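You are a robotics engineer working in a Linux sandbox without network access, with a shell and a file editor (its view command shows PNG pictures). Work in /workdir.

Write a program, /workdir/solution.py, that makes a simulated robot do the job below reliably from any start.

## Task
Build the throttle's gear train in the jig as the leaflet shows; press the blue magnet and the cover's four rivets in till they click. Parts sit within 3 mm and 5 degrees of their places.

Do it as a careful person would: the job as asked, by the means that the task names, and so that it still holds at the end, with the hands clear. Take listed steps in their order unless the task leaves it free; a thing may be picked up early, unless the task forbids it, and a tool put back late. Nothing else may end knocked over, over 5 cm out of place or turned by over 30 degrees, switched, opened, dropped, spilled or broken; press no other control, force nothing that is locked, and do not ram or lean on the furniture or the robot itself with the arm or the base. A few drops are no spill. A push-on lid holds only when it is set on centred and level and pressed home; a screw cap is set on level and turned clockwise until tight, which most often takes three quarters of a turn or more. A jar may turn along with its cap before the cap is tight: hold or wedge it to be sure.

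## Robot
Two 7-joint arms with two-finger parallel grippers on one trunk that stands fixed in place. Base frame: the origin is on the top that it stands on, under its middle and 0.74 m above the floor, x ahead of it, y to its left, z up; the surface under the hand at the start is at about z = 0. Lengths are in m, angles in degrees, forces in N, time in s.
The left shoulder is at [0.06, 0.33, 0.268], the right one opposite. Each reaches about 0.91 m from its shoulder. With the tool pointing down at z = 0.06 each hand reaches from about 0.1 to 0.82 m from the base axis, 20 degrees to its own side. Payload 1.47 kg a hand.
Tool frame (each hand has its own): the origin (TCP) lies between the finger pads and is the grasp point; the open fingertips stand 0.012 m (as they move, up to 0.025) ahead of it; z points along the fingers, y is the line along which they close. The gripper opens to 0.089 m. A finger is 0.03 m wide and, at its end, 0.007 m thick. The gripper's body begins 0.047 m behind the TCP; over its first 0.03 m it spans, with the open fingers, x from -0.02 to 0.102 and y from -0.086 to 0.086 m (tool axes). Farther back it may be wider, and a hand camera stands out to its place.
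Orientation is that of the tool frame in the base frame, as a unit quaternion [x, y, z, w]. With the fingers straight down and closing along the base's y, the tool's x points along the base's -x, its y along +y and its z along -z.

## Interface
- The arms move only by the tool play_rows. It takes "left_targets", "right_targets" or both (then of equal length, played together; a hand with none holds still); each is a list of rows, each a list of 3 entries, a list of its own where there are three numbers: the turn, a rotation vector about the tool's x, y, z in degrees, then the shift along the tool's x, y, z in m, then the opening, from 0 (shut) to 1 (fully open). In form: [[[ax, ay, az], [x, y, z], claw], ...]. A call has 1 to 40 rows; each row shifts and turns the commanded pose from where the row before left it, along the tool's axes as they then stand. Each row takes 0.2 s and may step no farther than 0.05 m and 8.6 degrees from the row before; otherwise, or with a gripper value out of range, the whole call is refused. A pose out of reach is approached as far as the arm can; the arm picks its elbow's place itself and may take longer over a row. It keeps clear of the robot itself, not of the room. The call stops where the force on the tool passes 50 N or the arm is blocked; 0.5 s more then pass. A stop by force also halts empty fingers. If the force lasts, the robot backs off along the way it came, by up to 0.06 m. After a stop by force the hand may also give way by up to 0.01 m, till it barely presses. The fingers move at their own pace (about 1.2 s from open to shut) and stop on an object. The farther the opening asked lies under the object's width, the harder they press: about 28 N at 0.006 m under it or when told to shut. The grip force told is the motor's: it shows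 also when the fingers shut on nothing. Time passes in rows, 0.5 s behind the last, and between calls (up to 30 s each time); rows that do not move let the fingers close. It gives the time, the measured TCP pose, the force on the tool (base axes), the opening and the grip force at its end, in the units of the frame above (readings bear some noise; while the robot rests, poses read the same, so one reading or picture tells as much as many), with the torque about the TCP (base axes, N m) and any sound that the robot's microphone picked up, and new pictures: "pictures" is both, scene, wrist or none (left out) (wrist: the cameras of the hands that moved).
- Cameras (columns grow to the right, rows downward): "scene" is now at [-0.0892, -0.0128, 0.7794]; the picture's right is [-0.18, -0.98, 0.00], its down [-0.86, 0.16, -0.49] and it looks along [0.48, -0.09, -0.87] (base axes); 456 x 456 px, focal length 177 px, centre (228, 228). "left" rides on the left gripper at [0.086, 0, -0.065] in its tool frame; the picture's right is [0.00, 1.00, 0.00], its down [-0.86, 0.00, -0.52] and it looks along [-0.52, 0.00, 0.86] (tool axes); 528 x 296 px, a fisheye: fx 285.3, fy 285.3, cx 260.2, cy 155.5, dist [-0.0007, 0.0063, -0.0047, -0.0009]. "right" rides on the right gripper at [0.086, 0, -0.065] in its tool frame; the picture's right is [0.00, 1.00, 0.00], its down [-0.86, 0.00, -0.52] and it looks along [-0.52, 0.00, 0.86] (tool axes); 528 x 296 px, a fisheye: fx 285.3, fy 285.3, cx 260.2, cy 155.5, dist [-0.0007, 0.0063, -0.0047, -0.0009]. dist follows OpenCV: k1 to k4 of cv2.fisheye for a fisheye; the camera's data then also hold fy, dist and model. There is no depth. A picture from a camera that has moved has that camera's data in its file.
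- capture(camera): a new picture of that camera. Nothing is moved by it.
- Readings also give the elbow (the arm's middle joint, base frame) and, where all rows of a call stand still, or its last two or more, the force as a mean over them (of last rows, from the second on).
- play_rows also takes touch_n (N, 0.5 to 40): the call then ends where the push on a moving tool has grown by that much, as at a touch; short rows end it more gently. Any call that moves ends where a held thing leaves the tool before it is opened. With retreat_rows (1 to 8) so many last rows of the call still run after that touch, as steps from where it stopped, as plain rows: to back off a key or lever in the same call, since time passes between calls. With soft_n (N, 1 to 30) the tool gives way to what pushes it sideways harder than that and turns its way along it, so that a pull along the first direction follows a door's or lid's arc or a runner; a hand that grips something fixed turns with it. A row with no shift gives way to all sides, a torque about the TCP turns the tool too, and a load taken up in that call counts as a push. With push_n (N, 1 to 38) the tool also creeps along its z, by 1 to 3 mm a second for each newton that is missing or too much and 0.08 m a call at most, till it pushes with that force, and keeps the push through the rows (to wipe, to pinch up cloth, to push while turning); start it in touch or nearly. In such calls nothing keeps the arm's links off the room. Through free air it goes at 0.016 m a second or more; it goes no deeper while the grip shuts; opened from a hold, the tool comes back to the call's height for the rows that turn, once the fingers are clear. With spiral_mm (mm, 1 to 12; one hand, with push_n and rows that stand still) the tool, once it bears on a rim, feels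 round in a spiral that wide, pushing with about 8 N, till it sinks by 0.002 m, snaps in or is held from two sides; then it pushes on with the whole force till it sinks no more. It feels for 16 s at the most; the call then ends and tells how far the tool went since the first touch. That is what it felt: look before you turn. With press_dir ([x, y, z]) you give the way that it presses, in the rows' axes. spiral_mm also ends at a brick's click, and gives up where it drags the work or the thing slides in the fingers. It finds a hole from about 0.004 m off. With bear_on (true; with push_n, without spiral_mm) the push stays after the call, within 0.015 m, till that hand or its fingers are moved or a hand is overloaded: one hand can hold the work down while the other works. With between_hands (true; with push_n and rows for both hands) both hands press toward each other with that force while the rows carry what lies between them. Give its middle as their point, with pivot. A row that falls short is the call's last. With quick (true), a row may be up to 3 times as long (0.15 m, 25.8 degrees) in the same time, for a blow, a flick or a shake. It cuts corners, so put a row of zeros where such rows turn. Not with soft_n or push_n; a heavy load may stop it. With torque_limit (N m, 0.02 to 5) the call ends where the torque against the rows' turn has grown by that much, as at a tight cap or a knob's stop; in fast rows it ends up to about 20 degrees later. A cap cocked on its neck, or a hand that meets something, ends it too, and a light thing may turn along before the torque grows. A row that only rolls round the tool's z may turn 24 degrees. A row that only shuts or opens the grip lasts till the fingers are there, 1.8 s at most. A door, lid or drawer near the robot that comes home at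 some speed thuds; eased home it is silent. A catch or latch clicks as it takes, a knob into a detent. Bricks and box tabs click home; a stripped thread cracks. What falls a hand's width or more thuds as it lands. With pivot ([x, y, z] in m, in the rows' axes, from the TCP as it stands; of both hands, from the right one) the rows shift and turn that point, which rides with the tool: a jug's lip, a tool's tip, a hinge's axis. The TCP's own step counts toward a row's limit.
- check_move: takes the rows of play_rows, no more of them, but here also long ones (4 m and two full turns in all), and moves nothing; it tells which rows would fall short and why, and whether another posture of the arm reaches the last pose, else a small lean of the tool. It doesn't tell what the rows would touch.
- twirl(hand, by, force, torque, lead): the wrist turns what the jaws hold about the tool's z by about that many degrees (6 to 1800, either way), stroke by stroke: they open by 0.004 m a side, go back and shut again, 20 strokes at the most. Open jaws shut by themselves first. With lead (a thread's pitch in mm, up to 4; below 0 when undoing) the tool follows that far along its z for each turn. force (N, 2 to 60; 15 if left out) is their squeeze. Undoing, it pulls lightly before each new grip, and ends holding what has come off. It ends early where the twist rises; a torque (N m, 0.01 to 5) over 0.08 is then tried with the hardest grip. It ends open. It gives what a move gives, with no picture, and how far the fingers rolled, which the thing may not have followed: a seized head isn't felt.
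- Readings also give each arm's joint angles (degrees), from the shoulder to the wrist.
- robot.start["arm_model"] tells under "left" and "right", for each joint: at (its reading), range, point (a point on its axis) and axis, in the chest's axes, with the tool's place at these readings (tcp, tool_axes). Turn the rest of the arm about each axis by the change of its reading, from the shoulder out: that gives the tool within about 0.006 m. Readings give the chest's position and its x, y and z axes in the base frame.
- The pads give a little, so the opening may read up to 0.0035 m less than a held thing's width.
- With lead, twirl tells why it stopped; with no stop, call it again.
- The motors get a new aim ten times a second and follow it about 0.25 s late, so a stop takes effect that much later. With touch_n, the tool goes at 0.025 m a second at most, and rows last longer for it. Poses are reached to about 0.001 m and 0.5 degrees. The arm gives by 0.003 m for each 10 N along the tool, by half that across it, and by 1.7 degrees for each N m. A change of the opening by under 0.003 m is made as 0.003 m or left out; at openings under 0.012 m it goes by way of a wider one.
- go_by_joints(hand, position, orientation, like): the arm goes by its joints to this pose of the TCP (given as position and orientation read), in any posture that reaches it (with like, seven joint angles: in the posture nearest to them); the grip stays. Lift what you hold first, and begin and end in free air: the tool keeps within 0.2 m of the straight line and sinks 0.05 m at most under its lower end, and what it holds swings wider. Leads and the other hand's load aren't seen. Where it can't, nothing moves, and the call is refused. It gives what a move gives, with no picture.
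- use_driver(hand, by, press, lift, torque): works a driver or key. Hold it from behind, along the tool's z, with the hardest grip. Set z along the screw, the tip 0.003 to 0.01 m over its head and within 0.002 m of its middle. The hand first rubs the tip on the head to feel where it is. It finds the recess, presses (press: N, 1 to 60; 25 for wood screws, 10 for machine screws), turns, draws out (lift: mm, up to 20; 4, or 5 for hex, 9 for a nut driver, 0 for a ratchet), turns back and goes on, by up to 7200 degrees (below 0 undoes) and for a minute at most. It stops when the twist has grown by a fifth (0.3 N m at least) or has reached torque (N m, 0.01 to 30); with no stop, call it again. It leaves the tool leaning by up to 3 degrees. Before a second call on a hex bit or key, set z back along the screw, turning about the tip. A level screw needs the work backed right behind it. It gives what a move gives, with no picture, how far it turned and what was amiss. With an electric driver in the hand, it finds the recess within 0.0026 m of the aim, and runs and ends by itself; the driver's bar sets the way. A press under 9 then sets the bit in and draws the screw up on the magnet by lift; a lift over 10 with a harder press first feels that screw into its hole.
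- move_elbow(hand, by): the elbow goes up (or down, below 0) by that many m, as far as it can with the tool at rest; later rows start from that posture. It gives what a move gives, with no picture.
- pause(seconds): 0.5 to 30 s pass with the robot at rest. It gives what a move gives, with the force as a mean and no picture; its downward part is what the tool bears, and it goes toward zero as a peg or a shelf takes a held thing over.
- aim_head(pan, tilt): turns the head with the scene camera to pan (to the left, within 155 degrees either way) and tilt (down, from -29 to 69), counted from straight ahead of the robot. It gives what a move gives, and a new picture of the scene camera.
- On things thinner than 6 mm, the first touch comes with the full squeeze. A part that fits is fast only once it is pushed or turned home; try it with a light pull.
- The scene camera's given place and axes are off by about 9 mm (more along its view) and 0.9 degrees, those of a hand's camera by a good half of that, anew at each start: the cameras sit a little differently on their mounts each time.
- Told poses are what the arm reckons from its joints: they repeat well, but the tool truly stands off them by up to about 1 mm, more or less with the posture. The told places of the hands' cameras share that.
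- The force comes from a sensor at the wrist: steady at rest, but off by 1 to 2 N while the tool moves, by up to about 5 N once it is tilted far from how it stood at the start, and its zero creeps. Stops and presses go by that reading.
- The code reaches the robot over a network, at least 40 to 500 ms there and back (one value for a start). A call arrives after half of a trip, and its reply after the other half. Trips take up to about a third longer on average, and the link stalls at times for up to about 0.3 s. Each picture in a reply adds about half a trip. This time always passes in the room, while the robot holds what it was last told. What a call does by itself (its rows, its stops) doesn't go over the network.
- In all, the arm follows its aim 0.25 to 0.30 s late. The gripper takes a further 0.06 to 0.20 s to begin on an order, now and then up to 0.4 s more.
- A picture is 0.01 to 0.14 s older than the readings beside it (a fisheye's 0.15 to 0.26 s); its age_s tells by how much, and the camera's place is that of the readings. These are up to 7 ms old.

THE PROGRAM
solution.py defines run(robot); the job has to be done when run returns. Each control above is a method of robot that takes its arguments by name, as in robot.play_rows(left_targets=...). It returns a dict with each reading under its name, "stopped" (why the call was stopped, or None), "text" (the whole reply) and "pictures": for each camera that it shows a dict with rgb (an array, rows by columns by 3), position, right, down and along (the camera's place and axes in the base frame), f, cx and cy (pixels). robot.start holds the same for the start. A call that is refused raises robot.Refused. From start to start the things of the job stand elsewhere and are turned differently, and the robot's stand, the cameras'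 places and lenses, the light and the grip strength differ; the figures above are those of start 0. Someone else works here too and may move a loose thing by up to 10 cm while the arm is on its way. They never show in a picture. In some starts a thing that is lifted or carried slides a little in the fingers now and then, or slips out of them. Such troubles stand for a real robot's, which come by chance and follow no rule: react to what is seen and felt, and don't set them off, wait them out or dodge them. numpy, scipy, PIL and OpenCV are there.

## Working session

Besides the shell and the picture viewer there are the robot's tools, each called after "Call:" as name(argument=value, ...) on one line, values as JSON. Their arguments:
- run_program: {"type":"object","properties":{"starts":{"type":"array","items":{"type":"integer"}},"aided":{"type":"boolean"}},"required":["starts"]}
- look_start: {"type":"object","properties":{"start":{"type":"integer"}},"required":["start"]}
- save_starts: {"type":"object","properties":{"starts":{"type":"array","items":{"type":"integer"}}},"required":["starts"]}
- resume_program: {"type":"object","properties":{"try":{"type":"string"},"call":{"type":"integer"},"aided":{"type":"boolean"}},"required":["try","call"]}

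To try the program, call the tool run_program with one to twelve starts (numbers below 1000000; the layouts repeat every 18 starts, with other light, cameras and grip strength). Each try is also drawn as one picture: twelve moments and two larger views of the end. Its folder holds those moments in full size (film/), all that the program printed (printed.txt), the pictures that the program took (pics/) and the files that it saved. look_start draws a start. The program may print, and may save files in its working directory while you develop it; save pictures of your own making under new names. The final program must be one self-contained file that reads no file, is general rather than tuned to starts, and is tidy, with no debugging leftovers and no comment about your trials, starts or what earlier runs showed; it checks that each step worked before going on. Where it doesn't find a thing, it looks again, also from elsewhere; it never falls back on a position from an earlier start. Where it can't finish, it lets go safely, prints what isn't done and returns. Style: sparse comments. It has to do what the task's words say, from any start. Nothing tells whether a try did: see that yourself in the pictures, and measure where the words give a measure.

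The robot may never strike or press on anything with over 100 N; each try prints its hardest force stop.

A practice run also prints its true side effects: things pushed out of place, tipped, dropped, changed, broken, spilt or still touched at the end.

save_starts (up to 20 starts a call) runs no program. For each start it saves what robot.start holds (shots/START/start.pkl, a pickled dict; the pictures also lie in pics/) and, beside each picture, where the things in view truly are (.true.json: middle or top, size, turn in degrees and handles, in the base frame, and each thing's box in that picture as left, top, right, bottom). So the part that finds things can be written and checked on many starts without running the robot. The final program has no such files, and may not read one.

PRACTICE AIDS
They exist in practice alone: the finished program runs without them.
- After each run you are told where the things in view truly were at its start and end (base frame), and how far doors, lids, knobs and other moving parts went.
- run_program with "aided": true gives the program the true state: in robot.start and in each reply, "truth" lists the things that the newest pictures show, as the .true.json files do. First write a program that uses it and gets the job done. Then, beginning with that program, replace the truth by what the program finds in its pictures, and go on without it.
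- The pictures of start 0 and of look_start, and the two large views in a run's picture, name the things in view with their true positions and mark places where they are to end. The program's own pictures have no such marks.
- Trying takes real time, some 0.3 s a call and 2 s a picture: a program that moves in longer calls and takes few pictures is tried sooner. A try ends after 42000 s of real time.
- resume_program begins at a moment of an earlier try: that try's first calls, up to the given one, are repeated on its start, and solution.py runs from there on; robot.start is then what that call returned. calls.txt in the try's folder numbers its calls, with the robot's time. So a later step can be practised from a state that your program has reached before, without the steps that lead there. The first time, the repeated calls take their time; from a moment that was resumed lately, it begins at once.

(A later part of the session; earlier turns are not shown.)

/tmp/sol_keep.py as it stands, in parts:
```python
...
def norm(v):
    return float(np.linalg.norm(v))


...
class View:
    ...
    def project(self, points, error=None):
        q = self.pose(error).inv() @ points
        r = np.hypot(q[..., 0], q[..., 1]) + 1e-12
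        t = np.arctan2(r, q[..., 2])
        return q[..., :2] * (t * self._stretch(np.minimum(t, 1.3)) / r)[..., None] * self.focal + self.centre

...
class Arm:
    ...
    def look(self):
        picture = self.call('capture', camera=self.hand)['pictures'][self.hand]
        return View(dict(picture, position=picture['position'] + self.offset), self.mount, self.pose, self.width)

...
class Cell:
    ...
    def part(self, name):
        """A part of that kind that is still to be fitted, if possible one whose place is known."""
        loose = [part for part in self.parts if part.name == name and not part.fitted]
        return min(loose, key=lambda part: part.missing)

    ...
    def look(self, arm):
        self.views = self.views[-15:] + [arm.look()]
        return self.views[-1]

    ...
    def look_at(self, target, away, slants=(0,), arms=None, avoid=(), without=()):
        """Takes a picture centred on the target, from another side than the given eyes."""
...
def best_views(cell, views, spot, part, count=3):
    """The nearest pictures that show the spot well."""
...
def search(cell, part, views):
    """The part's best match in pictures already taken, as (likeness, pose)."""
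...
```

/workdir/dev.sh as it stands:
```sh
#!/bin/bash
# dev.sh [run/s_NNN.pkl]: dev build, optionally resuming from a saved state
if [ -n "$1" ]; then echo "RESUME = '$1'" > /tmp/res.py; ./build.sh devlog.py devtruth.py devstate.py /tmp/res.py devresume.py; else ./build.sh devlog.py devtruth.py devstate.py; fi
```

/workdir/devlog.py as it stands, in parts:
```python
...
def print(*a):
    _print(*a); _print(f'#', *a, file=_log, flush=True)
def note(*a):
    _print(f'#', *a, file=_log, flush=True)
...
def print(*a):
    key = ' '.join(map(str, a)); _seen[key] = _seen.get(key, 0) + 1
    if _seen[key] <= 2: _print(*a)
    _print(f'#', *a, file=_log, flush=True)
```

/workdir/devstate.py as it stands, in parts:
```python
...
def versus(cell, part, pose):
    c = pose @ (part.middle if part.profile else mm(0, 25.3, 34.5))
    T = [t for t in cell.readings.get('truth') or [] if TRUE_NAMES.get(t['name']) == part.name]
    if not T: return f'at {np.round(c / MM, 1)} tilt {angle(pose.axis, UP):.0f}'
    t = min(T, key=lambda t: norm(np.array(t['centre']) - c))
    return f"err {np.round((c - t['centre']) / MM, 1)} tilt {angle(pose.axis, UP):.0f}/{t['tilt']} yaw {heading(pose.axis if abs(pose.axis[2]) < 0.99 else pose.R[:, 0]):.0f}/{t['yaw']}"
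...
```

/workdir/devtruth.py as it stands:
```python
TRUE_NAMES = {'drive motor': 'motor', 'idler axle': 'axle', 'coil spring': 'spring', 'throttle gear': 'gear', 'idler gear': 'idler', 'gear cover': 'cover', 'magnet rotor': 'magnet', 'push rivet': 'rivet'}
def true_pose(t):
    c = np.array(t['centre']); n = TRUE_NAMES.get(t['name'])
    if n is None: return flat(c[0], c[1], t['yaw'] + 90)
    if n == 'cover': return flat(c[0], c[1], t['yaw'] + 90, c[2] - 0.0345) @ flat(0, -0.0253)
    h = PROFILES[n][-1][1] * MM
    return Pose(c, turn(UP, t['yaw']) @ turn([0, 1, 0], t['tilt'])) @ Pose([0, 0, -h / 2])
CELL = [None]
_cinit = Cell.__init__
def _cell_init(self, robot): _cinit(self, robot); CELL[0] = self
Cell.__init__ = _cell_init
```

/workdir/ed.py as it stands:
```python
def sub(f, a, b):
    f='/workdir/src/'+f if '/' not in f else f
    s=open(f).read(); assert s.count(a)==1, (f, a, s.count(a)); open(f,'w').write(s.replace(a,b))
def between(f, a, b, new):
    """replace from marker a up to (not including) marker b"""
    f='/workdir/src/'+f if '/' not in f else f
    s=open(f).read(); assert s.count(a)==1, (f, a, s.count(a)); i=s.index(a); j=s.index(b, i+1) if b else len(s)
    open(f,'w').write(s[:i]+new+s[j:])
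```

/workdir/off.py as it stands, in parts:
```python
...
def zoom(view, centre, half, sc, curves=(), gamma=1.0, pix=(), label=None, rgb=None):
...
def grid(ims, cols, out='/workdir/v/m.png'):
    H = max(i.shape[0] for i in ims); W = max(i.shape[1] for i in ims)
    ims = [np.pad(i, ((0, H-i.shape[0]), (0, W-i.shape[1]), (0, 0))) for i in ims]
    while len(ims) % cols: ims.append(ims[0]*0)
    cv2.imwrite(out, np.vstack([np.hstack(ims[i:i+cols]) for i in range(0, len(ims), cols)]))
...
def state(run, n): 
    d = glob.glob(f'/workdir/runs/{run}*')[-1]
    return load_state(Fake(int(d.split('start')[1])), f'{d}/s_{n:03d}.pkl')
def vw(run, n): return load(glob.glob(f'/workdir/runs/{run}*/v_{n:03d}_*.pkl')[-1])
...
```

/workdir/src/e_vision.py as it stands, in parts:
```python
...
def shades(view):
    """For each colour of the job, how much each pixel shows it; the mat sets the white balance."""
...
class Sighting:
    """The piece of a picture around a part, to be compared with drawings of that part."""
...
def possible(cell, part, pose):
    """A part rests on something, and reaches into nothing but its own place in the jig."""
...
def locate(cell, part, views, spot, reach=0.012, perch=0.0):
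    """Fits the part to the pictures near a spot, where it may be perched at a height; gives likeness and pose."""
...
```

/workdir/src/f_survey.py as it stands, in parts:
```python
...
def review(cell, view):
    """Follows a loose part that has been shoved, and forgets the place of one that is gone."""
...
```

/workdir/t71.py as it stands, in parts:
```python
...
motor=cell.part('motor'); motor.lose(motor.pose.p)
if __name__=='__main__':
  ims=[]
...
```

```bash
cd /workdir && cat t4.py; ls runs/049_start1069 | head -20; grep -n "def state" -A14 off.py; grep -n "def vw" -A6 off.py; head -40 runs/049_start1069/log.txt | cut -c1-150; grep -n "STATE" runs/049_start1069/log.txt | head -3
```

```text
from off import *
import time
for run in sys.argv[1:] or RUNS:
    cal, views = dataset(run); T = true_cell(run, cal); cell = true_cell(run, cal)
    cell.views = [v for v in views if 'close' not in v.name]
    t0 = time.time()
    cell.parts = [Cover()] + [Part(name) for name in ['gear', 'idler', 'magnet', 'spring', 'motor', 'axle'] + 4 * ['rivet']]
    cell.part('axle').pose = cell.jig @ Pose(AXLE_STAND)
    m0 = match
    def match2(*a, **k):
        r = m0(*a, **k); print('  score', round(r[0], 1), end=' '); return r
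    import off; off.match = match2
    L = find_leaflet(cell); off.match = m0; d = T.leaflet.inv() @ L; print(run, 'leaflet', d.p*1e3, round(heading(d.R[:, 0]), 1), f'{time.time()-t0:.1f}s')
    cell.fixtures['leaflet'] = placed(L, LEAFLET)
    l0 = locate; sc = []
    def loc2(*a, **k):
        r = l0(*a, **k); sc.append(round(float(r[0]), 2)); return r
    off.locate = loc2
    for p in cell.parts:
        if p.pose is not None: continue
        t0 = time.time(); sc.clear()
        if not search(cell, p, cell.views): print('   MISSING', p.name, sc); continue
        c = p.pose @ (p.middle if p.profile else mm(0, 25.3, 34.5))
        t = min([q for q in T.parts if q.name == p.name], key=lambda q: norm(q.c - c))
        if norm(c - t.c) > 0.002 or abs(angle(p.pose.axis, UP) - t.t['tilt']) > 5 or max(sc) < 0.85 or len(sc) > 1:
            print(f'   {p.name:7}', sc, (c - t.c)*1e3, f'tilt {angle(p.pose.axis, UP):.0f}/{t.t["tilt"]} {time.time()-t0:.1f}s')
    off.locate = l0
calls.txt
film
film.png
log.txt
pics
printed.txt
s_058.pkl
s_086.pkl
s_117.pkl
s_146.pkl
s_183.pkl
s_221.pkl
s_253.pkl
s_283.pkl
s_321.pkl
s_342.pkl
s_375.pkl
s_401.pkl
s_434.pkl
s_446.pkl
54:def state(run, n): 
55-    d = glob.glob(f'/workdir/runs/{run}*')[-1]
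56-    return load_state(Fake(int(d.split('start')[1])), f'{d}/s_{n:03d}.pkl')
57-def vw(run, n): return load(glob.glob(f'/workdir/runs/{run}*/v_{n:03d}_*.pkl')[-1])
58-def note(*a): print(*a)
59-def layout(n):
60-    """a cell with the true first poses of layout n"""
61-    if n == 6: d = '/workdir/runs/024_start0'
62-    ds = [d for d in sorted(glob.glob('/workdir/runs/0*_start*')) if int(d.split('start')[1]) % 18 == n and glob.glob(d + '/s_0[0-7]*.pkl') and glob.glob(d + '/v_*survey.pkl')]
63-    d = ds[-1]; f = sorted(glob.glob(d + '/s_*.pkl'))[0]
64-    cell = load_state(Fake(n), f); T = []
65-    for g in sorted(glob.glob(d + '/v_*.pkl')):
66-        if int(g.split('/v_')[1][:3]) > int(f[-7:-4]): break
67-        for t in pickle.load(open(g, 'rb'))['truth'] or []:
68-            if t['name'] in TRUE_NAMES and not any(u['name'] == t['name'] and norm(np.array(u['centre']) - t['centre']) < 0.008 for u in T): T.append(t)
57:def vw(run, n): return load(glob.glob(f'/workdir/runs/{run}*/v_{n:03d}_*.pkl')[-1])
58-def note(*a): print(*a)
59-def layout(n):
60-    """a cell with the true first poses of layout n"""
61-    if n == 6: d = '/workdir/runs/024_start0'
62-    ds = [d for d in sorted(glob.glob('/workdir/runs/0*_start*')) if int(d.split('start')[1]) % 18 == n and glob.glob(d + '/s_0[0-7]*.pkl') and glob.glob(d + '/v_*survey.pkl')]
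63-    d = ds[-1]; f = sorted(glob.glob(d + '/s_*.pkl'))[0]
1 t4.5 c1 r6 r swing_to<follow<park<travel   p [194.3, -564.1, 347.9] F [0.1, 0.2, 0.1] w 88.8 g 0.0 J[-58 -41  -2 132  -1  89   1] 
2 t6.6 c1 r8 l swing_to<follow<travel<look_at   p [292.4, -9.1, 249.4] F [2.0, -0.3, -0.9] w 88.8 g 0.1 J[  42   -5   -2  122   30   77 -120] 
3 t6.6 c1 r10 l look<look<look_at<calibrate_hand   p [292.4, -9.1, 249.4] F [2.0, -0.3, -0.9] w 88.8 g None  taken
# holes 1.57
4 t13.2 c5 r20 l swing_to<follow<travel<calibrate_hand   p [261.6, -12.5, 169.5] F [-0.1, 0.0, 0.1] w 88.8 g 0.1 J[  14  -13   44  137   11   53 -134]
5 t13.2 c5 r21 l look<look<calibrate_hand<prepare   p [261.6, -12.5, 169.5] F [-0.1, 0.0, 0.1] w 88.8 g None  taken
# holes 1.26
6 t17.9 c6 r27 l swing_to<follow<travel<calibrate_hand   p [261.6, -12.8, 169.9] F [0.0, 0.0, 0.0] w 88.8 g 0.0 J[ 13 -13  45 137  12  53 -45] 
7 t17.9 c6 r28 l look<look<calibrate_hand<prepare   p [261.6, -12.8, 169.9] F [0.0, 0.0, 0.0] w 88.8 g None  taken
# holes 1.48
8 t22.5 c7 r34 l swing_to<follow<travel<calibrate_hand   p [261.5, -12.9, 169.8] F [-0.3, 0.2, 0.0] w 88.8 g 0.0 J[ 14 -13  45 137  12  53  45] 
9 t22.5 c7 r35 l look<look<calibrate_hand<prepare   p [261.5, -12.9, 169.8] F [-0.3, 0.2, 0.0] w 88.8 g None  taken
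# holes 1.56
10 t27.2 c8 r40 l swing_to<follow<travel<calibrate_hand   p [262.0, -12.3, 170.5] F [-0.1, 0.2, -0.1] w 88.8 g 0.2 J[ 13 -14  45 137  12  53 135] 
11 t27.2 c8 r43 l look<look<calibrate_hand<prepare   p [262.0, -12.3, 170.5] F [-0.1, 0.2, -0.1] w 88.8 g None  taken
# holes 1.39
12 t32.5 c9 r50 l swing_to<follow<travel<calibrate_hand   p [272.7, 107.4, 189.7] F [-0.1, -0.2, -0.1] w 88.8 g 0.1 J[  0 -41  42 150  28  66  16] 
13 t32.5 c9 r52 l look<look<calibrate_hand<prepare   p [272.7, 107.4, 189.7] F [-0.1, -0.2, -0.1] w 88.8 g None  taken
# holes 1.38
14 t36.6 c10 r58 l swing_to<follow<travel<calibrate_hand   p [250.9, -132.4, 190.4] F [-0.1, 0.2, 0.0] w 88.8 g 0.0 J[ 23  11  47 114  -9  59  69] 
15 t36.6 c10 r59 l look<look<calibrate_hand<prepare   p [250.9, -132.4, 190.4] F [-0.1, 0.2, 0.0] w 88.8 g None  taken
# holes 1.44
16 t41.1 c11 r65 l grip<feel_level<calibrate_hand<prepare 1  p [250.8, -132.5, 190.2] F [0.0, 0.2, 0.0] w 0.0 g 23.0  
17 t43.4 c11 r68 l swing_to<follow<travel<feel_level   p [303.4, 10.7, 167.3] F [-0.3, 0.1, 0.0] w 0.0 g 23.0 J[ 50  -9   2 137   0  51  52] 
18 t44.8 c11 r69 l line<settle<feel_level<calibrate_hand 2  p [303.7, 10.4, 137.0] F [0.0, 0.0, -0.1] w 0.0 g 23.1  
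19 t48.2 c11 r74 l line<feel_level<calibrate_hand<prepare 15 {'touch_n': 4} p [303.8, 10.2, 124.2] F [-0.2, 0.3, 0.6] w 0.0 g 23.0  stopped in row 12 
20 t50.3 c11 r76 l line<feel_level<calibrate_hand<prepare 5  p [303.4, 10.6, 172.1] F [-0.2, 0.4, 0.1] w 0.0 g 22.8  
21 t52.8 c11 r79 l grip<feel_level<calibrate_hand<prepare 1  p [303.6, 10.5, 171.8] F [0.1, 0.2, 0.0] w 88.8 g 0.1  
# level left -0.2 True
22 t55.8 c12 r83 l swing_to<follow<park<travel   p [359.4, 330.6, 347.3] F [0.1, 0.0, 0.2] w 88.8 g 0.0 J[ -1 -35   0 128   0  86  60] 
23 t58.3 c12 r87 l swing_to<follow<park<travel   p [194.1, 563.8, 347.1] F [0.2, 0.1, 0.0] w 88.8 g 0.1 J[-58 -41  -1 132  -1  89   1] 
24 t60.7 c12 r90 r swing_to<follow<travel<look_at   p [371.1, -335.1, 294.3] F [0.1, 0.2, 0.1] w 88.8 g 0.0 J[-13 -34   0 138  17  77 -50] 
25 t63.0 c12 r92 r swing_to<follow<travel<look_at   p [280.1, -55.2, 249.5] F [0.3, 0.1, -0.1] w 88.8 g 0.0 J[  34  -27    0  144   34   66 -102] 
26 t63.0 c12 r94 r look<look<look_at<calibrate_hand   p [280.1, -55.2, 249.5] F [0.3, 0.1, -0.1] w 88.8 g None  taken
# holes 1.72
27 t69.4 c16 r104 r swing_to<follow<travel<calibrate_hand   p [263.2, -23.5, 170.0] F [0.2, 0.2, 0.3] w 88.8 g 0.0 J[  55  -15    2  143    0   53 -13
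28 t69.4 c16 r106 r look<look<calibrate_hand<prepare   p [263.2, -23.5, 170.0] F [0.2, 0.2, 0.3] w 88.8 g None  taken
# holes 1.27
29 t74.0 c17 r112 r swing_to<follow<travel<calibrate_hand   p [263.2, -23.6, 169.9] F [0.2, 0.1, 0.0] w 88.8 g 0.1 J[ 53 -15   4 143   1  52 -46] 
30 t74.0 c17 r114 r look<look<calibrate_hand<prepare   p [263.2, -23.6, 169.9] F [0.2, 0.1, 0.0] w 88.8 g None  taken
75:# STATE 58 motor
116:# STATE 86 axle
161:# STATE 117 spring
```

```bash
cd /workdir && cat > t73.py <<'E'
# survey regression: are all parts still found in the saved survey views?
from off import *
import off
from multiprocessing import Pool
off.note=lambda *a: None
def one(d):
    run=d.split('/')[1]
    try:
        n=int(sorted(glob.glob(d+'/s_*.pkl'))[0][-7:-4])
        if n>110: return None
        cell=state(run,n); ks=[]
        for l in open(d+'/log.txt'):
            w=l.split()
            if w[0].isdigit() and 'taken' in l and ('survey' in l or 'seek' in l) and int(w[0])<=n: ks.append(int(w[0]))
        if len(ks)<4: return None
        cell.views=[vw(run,k) for k in ks]
        old=[(p.name,p.pose@p.middle) for p in cell.parts if p.pose is not None]
        for p in cell.parts:
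            if p.name!='axle': p.pose=None
        out=[];lo=1
        for p in cell.parts:
            if p.missing:
                s,pose=search(cell,p,cell.views)
                if s>0.55: p.pose=pose
                e=min([norm(pose@p.middle-c) for m,c in old if m==p.name],default=9) if pose else 9
                lo=min(lo,s)
                if s<0.66 or e>0.006: out.append((p.name,round(s,2),round(e*1e3)))
        return run,round(lo,2),out
    except Exception as ex: return run,'err',repr(ex)[:80]
if __name__=='__main__':
    ds=sorted(x for p in ('042','043','044','046','047','048','049') for x in glob.glob(f'runs/{p}_*') if glob.glob(x+'/s_*.pkl'))
    with Pool(2) as p:
        for r in p.imap(one,ds):
            if r: print(*r,flush=True)
E
time timeout 560 python3 t73.py
```

```text
042_start1016 0.79 []
042_start1025 0.64 [('spring', np.float32(0.64), 1)]
042_start1027 0.4 [('spring', np.float32(0.4), 5)]
042_start1028 0.79 []
042_start1033 0.74 []
042_start1059 0.87 []
043_start1000 0.66 [('spring', np.float32(0.66), 1)]
043_start1003 0.73 []
043_start1014 0.72 []
043_start1018 0.71 []
043_start1043 0.55 [('spring', np.float32(0.55), 1)]
043_start1050 0.67 []
044_start1060 0.77 []
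044_start1061 0.54 [('spring', np.float32(0.54), 1)]
044_start1062 0.75 []
044_start1063 0.5 [('spring', np.float32(0.5), 1)]
044_start1064 0.45 [('spring', np.float32(0.45), 1)]
044_start1065 0.58 [('spring', np.float32(0.58), 2)]
046_start1000 0.65 [('spring', np.float32(0.65), 1)]
046_start1003 0.72 []
046_start1014 0.74 []
046_start1018 0.75 []
046_start1043 0.53 [('spring', np.float32(0.53), 1)]
046_start1050 0.75 []
047_start1072 0.79 []
047_start1073 0.81 []
047_start1074 0.86 []
047_start1075 0.72 [('idler', np.float32(0.98), 8), ('rivet', np.float32(0.95), 124)]
047_start1076 0.54 [('spring', np.float32(0.54), 1)]
047_start1077 0.8 []
049_start1066 0.59 [('spring', np.float32(0.59), 2)]
049_start1067 0.6 [('spring', np.float32(0.6), 1)]
049_start1068 0.75 []
049_start1069 0.7 []
049_start1071 0.53 [('spring', np.float32(0.53), 1)]
049_start1075 0.66 []
real	5m41.140s
user	10m24.842s
sys	0m1.127s
```

```bash
cd /workdir && cat > t74.py <<'E'
from off import *
import off
off.note=lambda *a: None
m0=Sighting.marks
for run in '042_start1027 043_start1043 044_start1061 044_start1063 044_start1064 047_start1076 049_start1071'.split():
    d='runs/'+run; n=int(sorted(glob.glob(d+'/s_*.pkl'))[0][-7:-4]); cell=state(run,n); ks=[]; tags=[]
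    for l in open(d+'/log.txt'):
        w=l.split()
        if w[0].isdigit() and 'taken' in l and int(w[0])<=n: tags.append((int(w[0]),w[5]))
    ks=[k for k,t in tags if 'survey' in t or 'seek' in t]
    cell.views=[vw(run,k) for k in ks]; p=cell.part('spring'); p.pose=None
    Sighting.marks=m0; a=search(cell,p,cell.views)[0]
    Sighting.marks=lambda s,pose: np.array([1.,0]); b=search(cell,p,cell.views)[0]
    print(run,len(ks),sum('seek' in t for k,t in tags),'gate',round(a,2),'no gate',round(b,2),flush=True)
E
timeout 500 python3 t74.py
```

```text
042_start1027 20 14 gate 0.37 no gate 0.37
043_start1043 6 0 gate 0.55 no gate 0.55
044_start1061 6 0 gate 0.54 no gate 0.54
044_start1063 17 11 gate 0.5 no gate 0.5
044_start1064 6 0 gate 0.45 no gate 0.45
047_start1076 6 0 gate 0.54 no gate 0.54
049_start1071 6 0 gate 0.53 no gate 0.53
```

```bash
cd /workdir && for r in 042_start1027 044_start1063 044_start1064 049_start1071; do echo == $r; grep -v "^[0-9]" runs/$r/log.txt | grep -i "spring" | head -6 | cut -c1-160; cat runs/$r/printed.txt | cut -c1-160 | grep -v "^#" | head -5; grep -c "seek" runs/$r/log.txt; done; grep -n "views" src/c_jig.py; for d in runs/05[012]_*; do echo $d $(grep -c . $d/calls.txt) $(cat $d/printed.txt | tr '\n' '|' | cut -c1-150); done
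```

```text
== 042_start1027
# STATE 160 spring
# STATE 179 spring
# inspect spring 0.89 err [-1.2 -0.3  0. ] tilt 0/0 yaw 7/-87.0
# hover spring 0.91 1.0 [-0.37  0.28  0.  ] err [-1.6 -0.   0. ] tilt 0/0 yaw 7/-87.0 True
# gripped v_190_see_gripped spring 0.88 0.82 [-0. -0. -0.] TRUE [0.9 0.3 0. ] tilt 0/0
# held v_194_insert spring 0.9 0.81 [ 0.   0.  -0.2] 0.71 TRUE [ 1.4  0.1 -0.7] tilt 0/0
The gear train is built; the magnet and all four rivets clicked.
14
== 044_start1063
# STATE 155 spring
# STATE 173 spring
# inspect spring 0.91 err [-0.8  1.3  0. ] tilt 0/0 yaw -3/-87.0
# hover spring 0.93 1.0 [-0.41  0.39  0.  ] err [-1.2  1.7  0. ] tilt 0/0 yaw -4/-87.0 True
# gripped v_184_see_gripped spring 0.89 0.8 [-0.5  0.  -0. ] TRUE [1.2 0.7 0. ] tilt 0/0
# held v_188_insert spring 0.88 0.81 [-0.   0.  -0.6] 0.7 TRUE [ 1.1  0.4 -0.1] tilt 0/0
The gear train is built; the magnet and all four rivets clicked.
11
== 044_start1064
# STATE 126 spring
# inspect spring 0.87 err [-1.1  0.5  0. ] tilt 0/0 yaw -7/-161.0
# hover spring 0.91 1.0 [1.25 0.57 0.  ] err [0.2 1.1 0. ] tilt 0/0 yaw -7/-161.0 True
# gripped v_138_see_gripped spring 0.9 0.82 [-0.2  0.   0. ] TRUE [ 1.1  0.1 -0. ] tilt 0/0
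# held v_142_insert spring 0.91 0.82 [-0.  0. -1.] 0.71 TRUE [ 1.3 -0.3  0.3] tilt 0/0
# down spring [ 0.3 -0.5 -0.4]
rivet: the rivet is no longer where it was
The gear train is built; the magnet and all four rivets clicked.
1
== 049_start1071
# STATE 116 spring
# inspect spring 0.92 err [-0.8 -1.6  0. ] tilt 0/0 yaw 12/132.0
# hover spring 0.93 1.0 [ 0.58  2.25 -0.  ] err [-0.2  0.6  0. ] tilt 0/0 yaw 12/132.0 True
# gripped v_129_see_gripped spring 0.93 0.84 [-1.1  0.  -0.3] TRUE [-0.6 -0.1 -0.2] tilt 0/0
# held v_133_insert spring 0.89 0.84 [ 0.3  0.  -1.2] 0.83 TRUE [-1.1 -0.9 -1. ] tilt 0/0
# down spring [ 0.  -0.1 -0. ]
The gear train is built; the magnet and all four rivets clicked.
0
89:def calibrate(views, guesses, mount, jig):
97:               for view, e, (points, uv, normal) in zip(views, errors, seen)]
100:    x = np.r_[np.zeros(3), mount, np.zeros(6 * len(views))]
102:        seen = [hole_edges(view, guess, JIG_HOLES, reach) for view, guess in zip(views, guesses)]
107:        guesses = [view.pose() @ view.pose(e).inv() @ pose for view, e in zip(views, errors)]
153:    earlier = [view.eye for view in cell.views if view.mount is arm.mount]
159:    views = [view]
160:    jig, guesses, _ = calibrate(views, [guess], arm.mount, guess.moved(-UP * guess.p[2]))
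175:            views.append(view)
177:    jig, guesses, miss = calibrate(views, guesses, arm.mount, jig)
178:    if len(views) < 4 or miss > 0.8:
183:    for view in views:
185:    cell.jig = arm.jig = calibrate(views, [guess.moved(shift) for guess in guesses], arm.mount, jig)[0]
runs/050_start2010 498 The gear train is built; the magnet and all four rivets clicked.|
runs/050_start2011 496 The gear train is built; the magnet and all four rivets clicked.|
runs/050_start2012 426 The gear train is built; the magnet and all four rivets clicked.|
runs/050_start2013 476 The gear train is built; the magnet and all four rivets clicked.|
runs/050_start2014 459 The gear train is built; the magnet and all four rivets clicked.|
runs/050_start2015 501 The gear train is built; the magnet and all four rivets clicked.|
runs/051_start2016 481 rivet: stopped (right hand): the held thing left the tool|The gear train is built; the magnet and all four rivets clicked.|
runs/051_start2017 518 The gear train is built; the magnet and all four rivets clicked.|
runs/051_start2018 492 magnet: stopped (right hand): the held thing left the tool|The gear train is built; the magnet and all four rivets clicked.|
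runs/051_start2019 451 The gear train is built; the magnet and all four rivets clicked.|
runs/051_start2020 467 The gear train is built; the magnet and all four rivets clicked.|
runs/051_start2021 432 The gear train is built; the magnet and all four rivets clicked.|
runs/052_start2022 408 idler: the idler is not between the fingers|The gear train is built; the magnet and all four rivets clicked.|
runs/052_start2023 381 motor: stopped (left hand): the held thing left the tool|motor: no grip was found for the motor|motor: the motor could not be measured|motor: the moto
runs/052_start2024 418 The gear train is built; the magnet and all four rivets clicked.|
runs/052_start2025 433 The gear train is built; the magnet and all four rivets clicked.|
runs/052_start2026 459 The gear train is built; the magnet and all four rivets clicked.|
runs/052_start2027 479 idler: the idler is not between the fingers|rivet: a move was refused: it found no way there; nothing moved|The gear train is built; the magnet and al
```

```bash
cd /workdir && cat > t75.py <<'E'
from off import *
import off
off.note=lambda *a: None
ims=[]
for run in '042_start1027 044_start1063 044_start1064 049_start1071'.split():
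    d='runs/'+run; n=int(sorted(glob.glob(d+'/s_*.pkl'))[0][-7:-4]); cell=state(run,n); tags=[]
    for l in open(d+'/log.txt'):
        w=l.split()
        if w[0].isdigit() and 'taken' in l and int(w[0])<=n: tags.append((int(w[0]),w[5]))
    V=[vw(run,k) for k,t in tags if 'survey' in t or 'seek' in t]; p=cell.part('spring'); pose=p.pose
    spot=pose@p.middle; good=best_views(cell,V,spot,p,3)
    print(run,np.round(spot,3),[(v.name,round(float(locate(cell,p,[v],spot)[0]),2),round(norm(v.eye-spot),2)) for v in best_views(cell,V,spot,p,8)])
    for v in good+[good[0]]*(3-len(good)):
        ims.append(cv2.resize(zoom(v,spot,22,5,label=run[-4:]+v.name),(220,220)))
        c,r=v.project(spot).astype(int); m=np.pad(shades(v)['brass'],22)[r:r+44,c:c+44]
        ims.append(cv2.resize((np.dstack([m]*3)*255).astype(np.uint8),(220,220),interpolation=cv2.INTER_NEAREST))
grid(ims,6)
E
timeout 500 python3 t75.py
```

```text
042_start1027 [0.27 0.07 0.01] []Traceback (most recent call last):
  File "/workdir/t75.py", line 13, in <module>
    for v in good+[good[0]]*(3-len(good)):
                   ~~~~^^^
IndexError: list index out of range
```

```bash
cd /workdir && sed -i "s/'042_start1027 044_start1063 044_start1064 049_start1071'/'044_start1061 047_start1076 044_start1064 049_start1071'/" t75.py && timeout 500 python3 t75.py
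```

```text
044_start1061 [ 0.11 -0.02  0.01] [('v_055_survey', 0.57, 0.42), ('v_061_survey', 0.43, 0.43), ('v_057_survey', 0.63, 0.48), ('v_053_survey', 0.63, 0.51)]
047_start1076 [0.41 0.31 0.01] [('v_047_survey', 0.43, 0.43), ('v_045_survey', 0.62, 0.48)]
044_start1064 [0.2  0.05 0.01] [('v_056_survey', 0.13, 0.41), ('v_050_survey', 0.54, 0.44), ('v_054_survey', 0.49, 0.46), ('v_062_survey', 0.67, 0.48), ('v_058_survey', 0.61, 0.55)]
049_start1071 [0.26 0.3  0.01] [('v_046_survey', 0.48, 0.41), ('v_048_survey', 0.55, 0.45), ('v_050_survey', 0.53, 0.54)]
```

View /workdir/v/m.png

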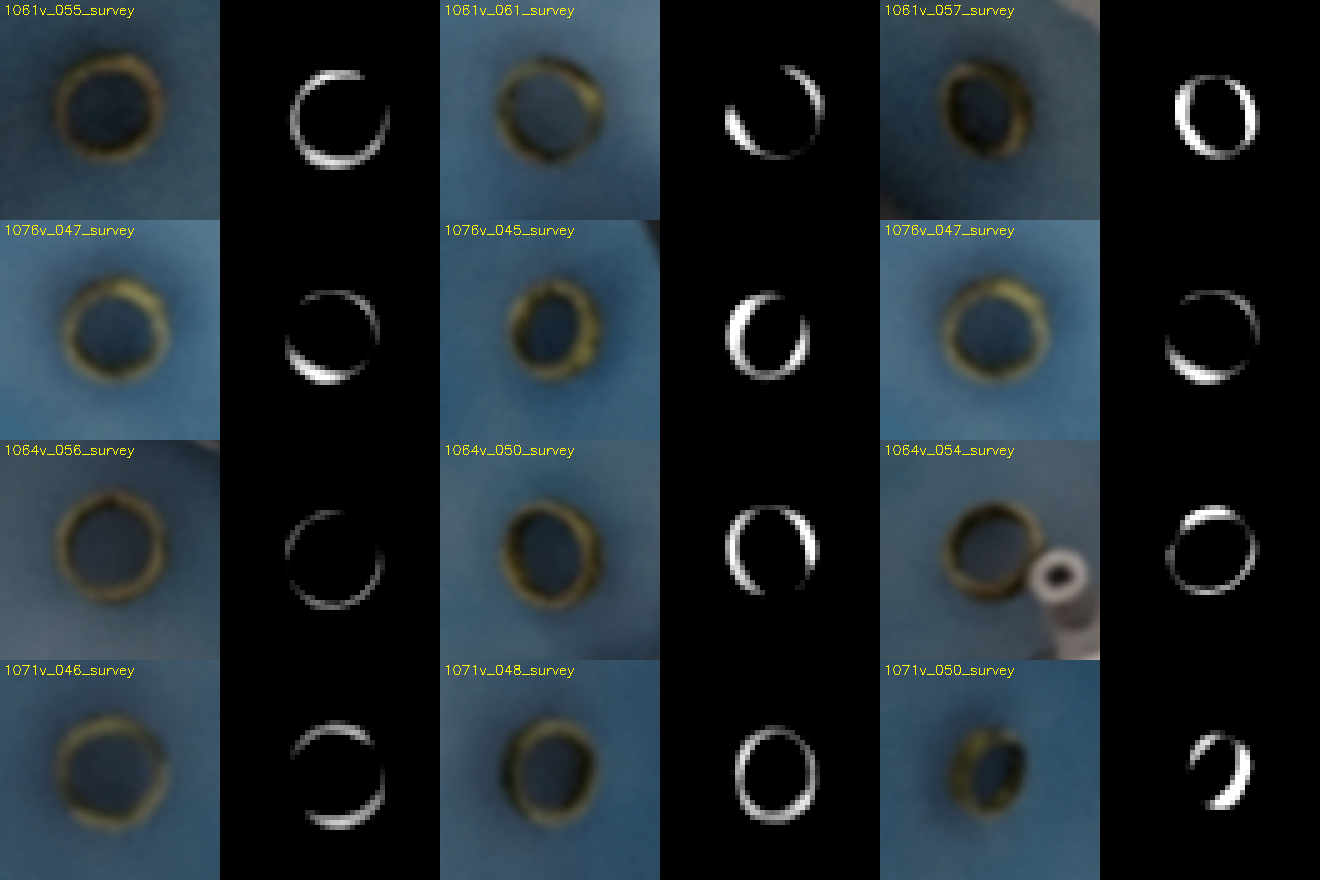

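```bash
cd /workdir && python3 - <<'E'
from ed import *
between('f_survey.py','def search_all(cell):','def review(', '''def look_closer(cell, part, spot):
    """Tells whether a new picture, closer than those at hand, was taken of the spot."""
    if any(norm(view.eye - spot) < 0.32 for view in best_views(cell, cell.views, spot, part)):
        return False
    try:
        cell.look_at(spot, 0.22, (0, 20, 35))
    except Trouble:
        return False
    return True


def search_all(cell):
    """Places the missing parts that show in the pictures; a faint match gets a closer look."""
    for part in cell.parts:
        if part.missing:
            score, pose = search(cell, part, cell.views)
            if 0.25 < score < 0.6 and possible(cell, part, pose) and look_closer(cell, part, pose @ part.middle):
                note('faint', part.name, round(score, 2), versus(cell, part, pose))
                score, pose = search(cell, part, cell.views)
                note('closer', part.name, round(score, 2), pose and versus(cell, part, pose))
            if score > 0.55:
                part.pose = pose


''')
E
grep -n "def versus" -A16 devtruth.py; cat sm.py; ./dev.sh
```

```text
# sm.py run : the notable lines of a run's logs
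import sys, glob, re
for d in sorted(glob.glob(f'/workdir/runs/{sys.argv[1]}*'), key=lambda d:int(d.split('start')[1])):
    print('==', d.split('/')[-1]); n=''; last=None; rep=0
    for l in open(d+'/log.txt'):
        l=l.rstrip(); show=False
        if not l.startswith('#'):
            if l.startswith('REFUSED'): continue
            n=l.split()[0]
            if 'thud' in l or 'passed 50' in l or 'blocked' in l: l=l[:60]+' ... '+l[l.find(' g '):][:150]; show=True
        else:
            w=l.split()[1]
            nums=lambda s:[float(x) for x in re.findall(r'-?\d+\.?\d*', s)]
            if w=='racked': show='-v' in sys.argv or 'err' not in l or max(map(abs,nums(l.split('err')[1])[:2]))>2.5
            elif w in ('held','in','gripped'):
                t=l.split('TRUE')[1]; v=nums(t)
                show=len(v)<5 or max(map(abs,v[:3]))>2.2 or abs(v[3]-v[4])>3.5 or (w!='in' and max(map(abs,nums(l.split('[')[1].split(']')[0])))>2.2)
            elif w in ('inspect','hover'):
                if 'err' in l:
                    v=nums(l.split('err')[1]); show=max(map(abs,v[:3]))>2.5 or abs(v[3]-v[4])>5 or float(l.split()[3])<0.6
                else: show=True
            elif w=='seated' or w=='pressed': show='-v' in sys.argv
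            elif w=='press': show='-v' in sys.argv
            elif w in ('STATE','jig','down','spiral','plan'): show='-v' in sys.argv
            else: show=True
        if show:
            if l==last: rep+=1; continue
            if rep: print(f'     (x{rep+1})'); rep=0
            print(n, l[:170]); last=l
    print('   end', n)
```

```bash
cd /workdir && grep -n "versus" -A14 dev*.py | head -40; cat devdrop.py; cat /tmp/dropcfg.py
```

```text
devstate.py:2:def versus(cell, part, pose):
devstate.py-3-    c = pose @ (part.middle if part.profile else mm(0, 25.3, 34.5))
devstate.py-4-    T = [t for t in cell.readings.get('truth') or [] if TRUE_NAMES.get(t['name']) == part.name]
devstate.py-5-    if not T: return f'at {np.round(c / MM, 1)} tilt {angle(pose.axis, UP):.0f}'
devstate.py-6-    t = min(T, key=lambda t: norm(np.array(t['centre']) - c))
devstate.py-7-    return f"err {np.round((c - t['centre']) / MM, 1)} tilt {angle(pose.axis, UP):.0f}/{t['tilt']} yaw {heading(pose.axis if abs(pose.axis[2]) < 0.99 else pose.R[:, 0]):.0f}/{t['yaw']}"
devstate.py-8-def truth_in_jig(cell, name):
devstate.py-9-    return [(np.round(cell.jig.inv() @ np.array(t['centre']) / MM, 1).tolist(), t['tilt'], t['yaw']) for t in cell.readings.get('truth') or [] if TRUE_NAMES.get(t['name']) == name]
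devstate.py-10-def _enc(o):
devstate.py-11-    if isinstance(o, Pose): return ('Pose', o.p, o.R)
devstate.py-12-    if isinstance(o, (list, tuple)): return type(o)(_enc(v) for v in o)
devstate.py-13-    if isinstance(o, dict): return {k: _enc(v) for k, v in o.items()}
devstate.py-14-    return o
devstate.py-15-def _dec(o):
devstate.py-16-    if isinstance(o, tuple) and len(o) == 3 and isinstance(o[0], str) and o[0] == 'Pose': return Pose(o[1], o[2])
# dev only: lets chosen parts fall once on their way to the jig
import random
_carry0 = carry
_dropped = set()
def carry(cell, arm, targets, rise):
    part = arm.held
    rnd = random.Random(hash(round(float(cell.jig.p[0]) * 1e5)) + cell.parts.index(part) + DROP_SEED)
    if id(part) not in _dropped and part.name in DROP_NAMES and rnd.random() < DROP_P:
        _dropped.add(id(part))
        found = put_stations(cell, part, part.grasp.inv(), part.width, targets, rise, [arm], least=-1.5 * MM)
        if found:
            cell.park(cell.other(arm))
            stops = cell.route(arm, found[0].posture)
            if stops:
                f = rnd.random() * len(stops); k = int(f)
                for q in stops[:k]: arm.swing_to(q)
                q = arm.joints + (stops[k] - arm.joints) * (f - k)
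                if np.abs(q - arm.joints).max() > 1: arm.swing_to(q)
                keep = arm.opening
                arm.grip(min(FULL_OPEN, part.width + 0.008)); arm.grip(keep)
                note('DROP', part.name, np.round(cell.jig.inv() @ arm.pose.p / MM))
                check_hold(arm)
    return _carry0(cell, arm, targets, rise)
DROP_SEED=11; DROP_P=0.55; DROP_NAMES=('motor','axle','spring','gear','magnet','idler','cover','rivet')
```

Call:
run_program(starts=[1061,1063,1064,1071], aided=true)

```text
start 1061: the program ran to its end; ended at 1431 s after 623 calls; force stops 0; side effects: none; picture: runs/053_start1061/film.png
truly, at the start (base frame, m): drive motor middle [0.143, 0.185, 0.032], turned 35.0 degrees; idler axle middle [0.3, 0.445, 0.029], turned -90.0 degrees; coil spring middle [0.106, -0.025, 0.006], turned -157.0 degrees; throttle gear middle [0.167, 0.404, 0.008], turned -85.0 degrees; idler gear middle [0.348, 0.381, 0.014], turned -111.0 degrees; gear cover middle [0.409, -0.176, 0.035], turned -44.0 degrees; magnet rotor middle [0.086, 0.057, 0.007], turned -34.0 degrees; push rivet middle [0.072, 0.162, 0.007], turned -12.0 degrees; push rivet middle [0.278, -0.172, 0.007], turned 18.0 degrees; push rivet middle [0.137, 0.028, 0.007], turned 58.0 degrees; push rivet middle [0.333, -0.041, 0.007], turned 173.0 degrees; gear train leaflet middle [0.544, 0.152, 0.133], turned -87.0 degrees
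truly, at the end (base frame, m): gear cover middle [0.26, 0.123, 0.113], turned -90.0 degrees; push rivet middle [0.208, 0.097, 0.102], turned 160.0 degrees; push rivet middle [0.217, 0.159, 0.102], turned -166.0 degrees; push rivet middle [0.312, 0.097, 0.102], turned -73.0 degrees; push rivet middle [0.303, 0.159, 0.102], turned -179.0 degrees
gear: the gear is not between the fingers
rivet: the rivet is not between the fingers
rivet: stopped (left hand): the held thing left the tool
rivet: the rivet is not between the fingers
rivet: no free way for the arm
The gear train is built; the magnet and all four rivets clicked.

start 1063: the program ran to its end; ended at 763 s after 354 calls; force stops 0; side effects: none; picture: runs/053_start1063/film.png
truly, at the start (base frame, m): drive motor middle [0.23, 0.006, 0.032], turned 37.0 degrees; idler axle middle [0.35, 0.245, 0.029], turned -90.0 degrees; throttle gear middle [0.185, 0.085, 0.008], turned 38.0 degrees; idler gear middle [0.274, 0.064, 0.014], turned -43.0 degrees; gear cover middle [0.395, -0.278, 0.035], turned -31.0 degrees; magnet rotor middle [0.226, -0.123, 0.007], turned -19.0 degrees; push rivet middle [0.304, -0.422, 0.007], turned -35.0 degrees; push rivet middle [0.112, -0.095, 0.007], turned 82.0 degrees; push rivet middle [0.277, -0.506, 0.007], turned 177.0 degrees; push rivet middle [0.136, 0.015, 0.007], turned 13.0 degrees; gear train leaflet middle [0.621, -0.003, 0.133], turned -92.0 degrees
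truly, at the end (base frame, m): drive motor middle [0.31, -0.041, 0.074], turned -9.0 degrees; idler axle middle [0.349, 0.255, 0.023], turned -6.0 degrees; coil spring middle [0.273, 0.068, 0.006], turned -87.0 degrees; throttle gear middle [0.185, 0.085, 0.008], turned 38.0 degrees; idler gear middle [0.274, 0.064, 0.014], turned -43.0 degrees; gear cover middle [0.395, -0.278, 0.035], turned -31.0 degrees; magnet rotor middle [0.226, -0.123, 0.007], turned -19.0 degrees; push rivet middle [0.304, -0.422, 0.007], turned -35.0 degrees; push rivet middle [0.277, -0.506, 0.007], turned 177.0 degrees
axle: the axle is not between the fingers
axle: the axle is not between the fingers
axle: the axle is no longer in its holder
axle: the axle is no longer in its holder
Stopped, as the axle could not be fitted. Not fitted: axle, spring, gear, magnet, idler, cover, rivet, rivet, rivet, rivet.

start 1064: the program ran to its end; ended at 928 s after 494 calls; force stops 0; side effects: none; picture: runs/053_start1064/film.png
truly, at the start (base frame, m): drive motor middle [0.247, 0.141, 0.032], turned -120.0 degrees; idler axle middle [0.35, 0.345, 0.029], turned -90.0 degrees; coil spring middle [0.204, 0.047, 0.006], turned -161.0 degrees; throttle gear middle [0.474, 0.281, 0.008], turned 88.0 degrees; idler gear middle [0.385, 0.131, 0.014], turned -134.0 degrees; gear cover middle [0.409, -0.305, 0.035], turned 158.0 degrees; magnet rotor middle [0.465, -0.193, 0.007], turned -79.0 degrees; push rivet middle [0.199, -0.353, 0.007], turned -118.0 degrees; push rivet middle [0.119, 0.023, 0.007], turned -87.0 degrees; push rivet middle [0.211, -0.077, 0.007], turned 115.0 degrees; push rivet middle [0.291, -0.248, 0.007], turned -120.0 degrees; gear train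 leaflet middle [0.617, -0.017, 0.133], turned -90.0 degrees
truly, at the end (base frame, m): gear cover middle [0.31, 0.023, 0.113], turned -90.0 degrees; push rivet middle [0.267, 0.059, 0.102], turned 163.0 degrees; push rivet middle [0.362, -0.003, 0.102], turned 26.0 degrees; push rivet middle [0.353, 0.059, 0.102], turned 25.0 degrees; push rivet middle [0.258, -0.003, 0.102], turned 131.0 degrees
The gear train is built; the magnet and all four rivets clicked.

start 1071: the program ran to its end; ended at 989 s after 487 calls; force stops 0; side effects: none; picture: runs/053_start1071/film.png
truly, at the start (base frame, m): drive motor middle [0.303, 0.151, 0.032], turned -127.0 degrees; idler axle middle [0.4, 0.295, 0.029], turned -90.0 degrees; coil spring middle [0.257, 0.3, 0.006], turned 132.0 degrees; throttle gear middle [0.492, 0.134, 0.008], turned 74.0 degrees; idler gear middle [0.193, 0.0, 0.014], turned 38.0 degrees; gear cover middle [0.447, -0.34, 0.035], turned 20.0 degrees; magnet rotor middle [0.452, 0.014, 0.007], turned 109.0 degrees; push rivet middle [0.283, 0.1, 0.007], turned 134.0 degrees; push rivet middle [0.481, -0.155, 0.007], turned -105.0 degrees; push rivet middle [0.379, -0.168, 0.007], turned 18.0 degrees; push rivet middle [0.187, -0.059, 0.007], turned -143.0 degrees; gear train leaflet middle [0.669, -0.084, 0.133], turned -86.0 degrees
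truly, at the end (base frame, m): gear cover middle [0.36, -0.027, 0.113], turned -90.0 degrees; push rivet middle [0.412, -0.053, 0.102], turned 17.0 degrees; push rivet middle [0.308, -0.053, 0.102], turned 180.0 degrees; push rivet middle [0.403, 0.009, 0.102], turned 164.0 degrees; push rivet middle [0.317, 0.009, 0.102], turned -153.0 degrees
rivet: the rivet is not between the fingers
The gear train is built; the magnet and all four rivets clicked.
```

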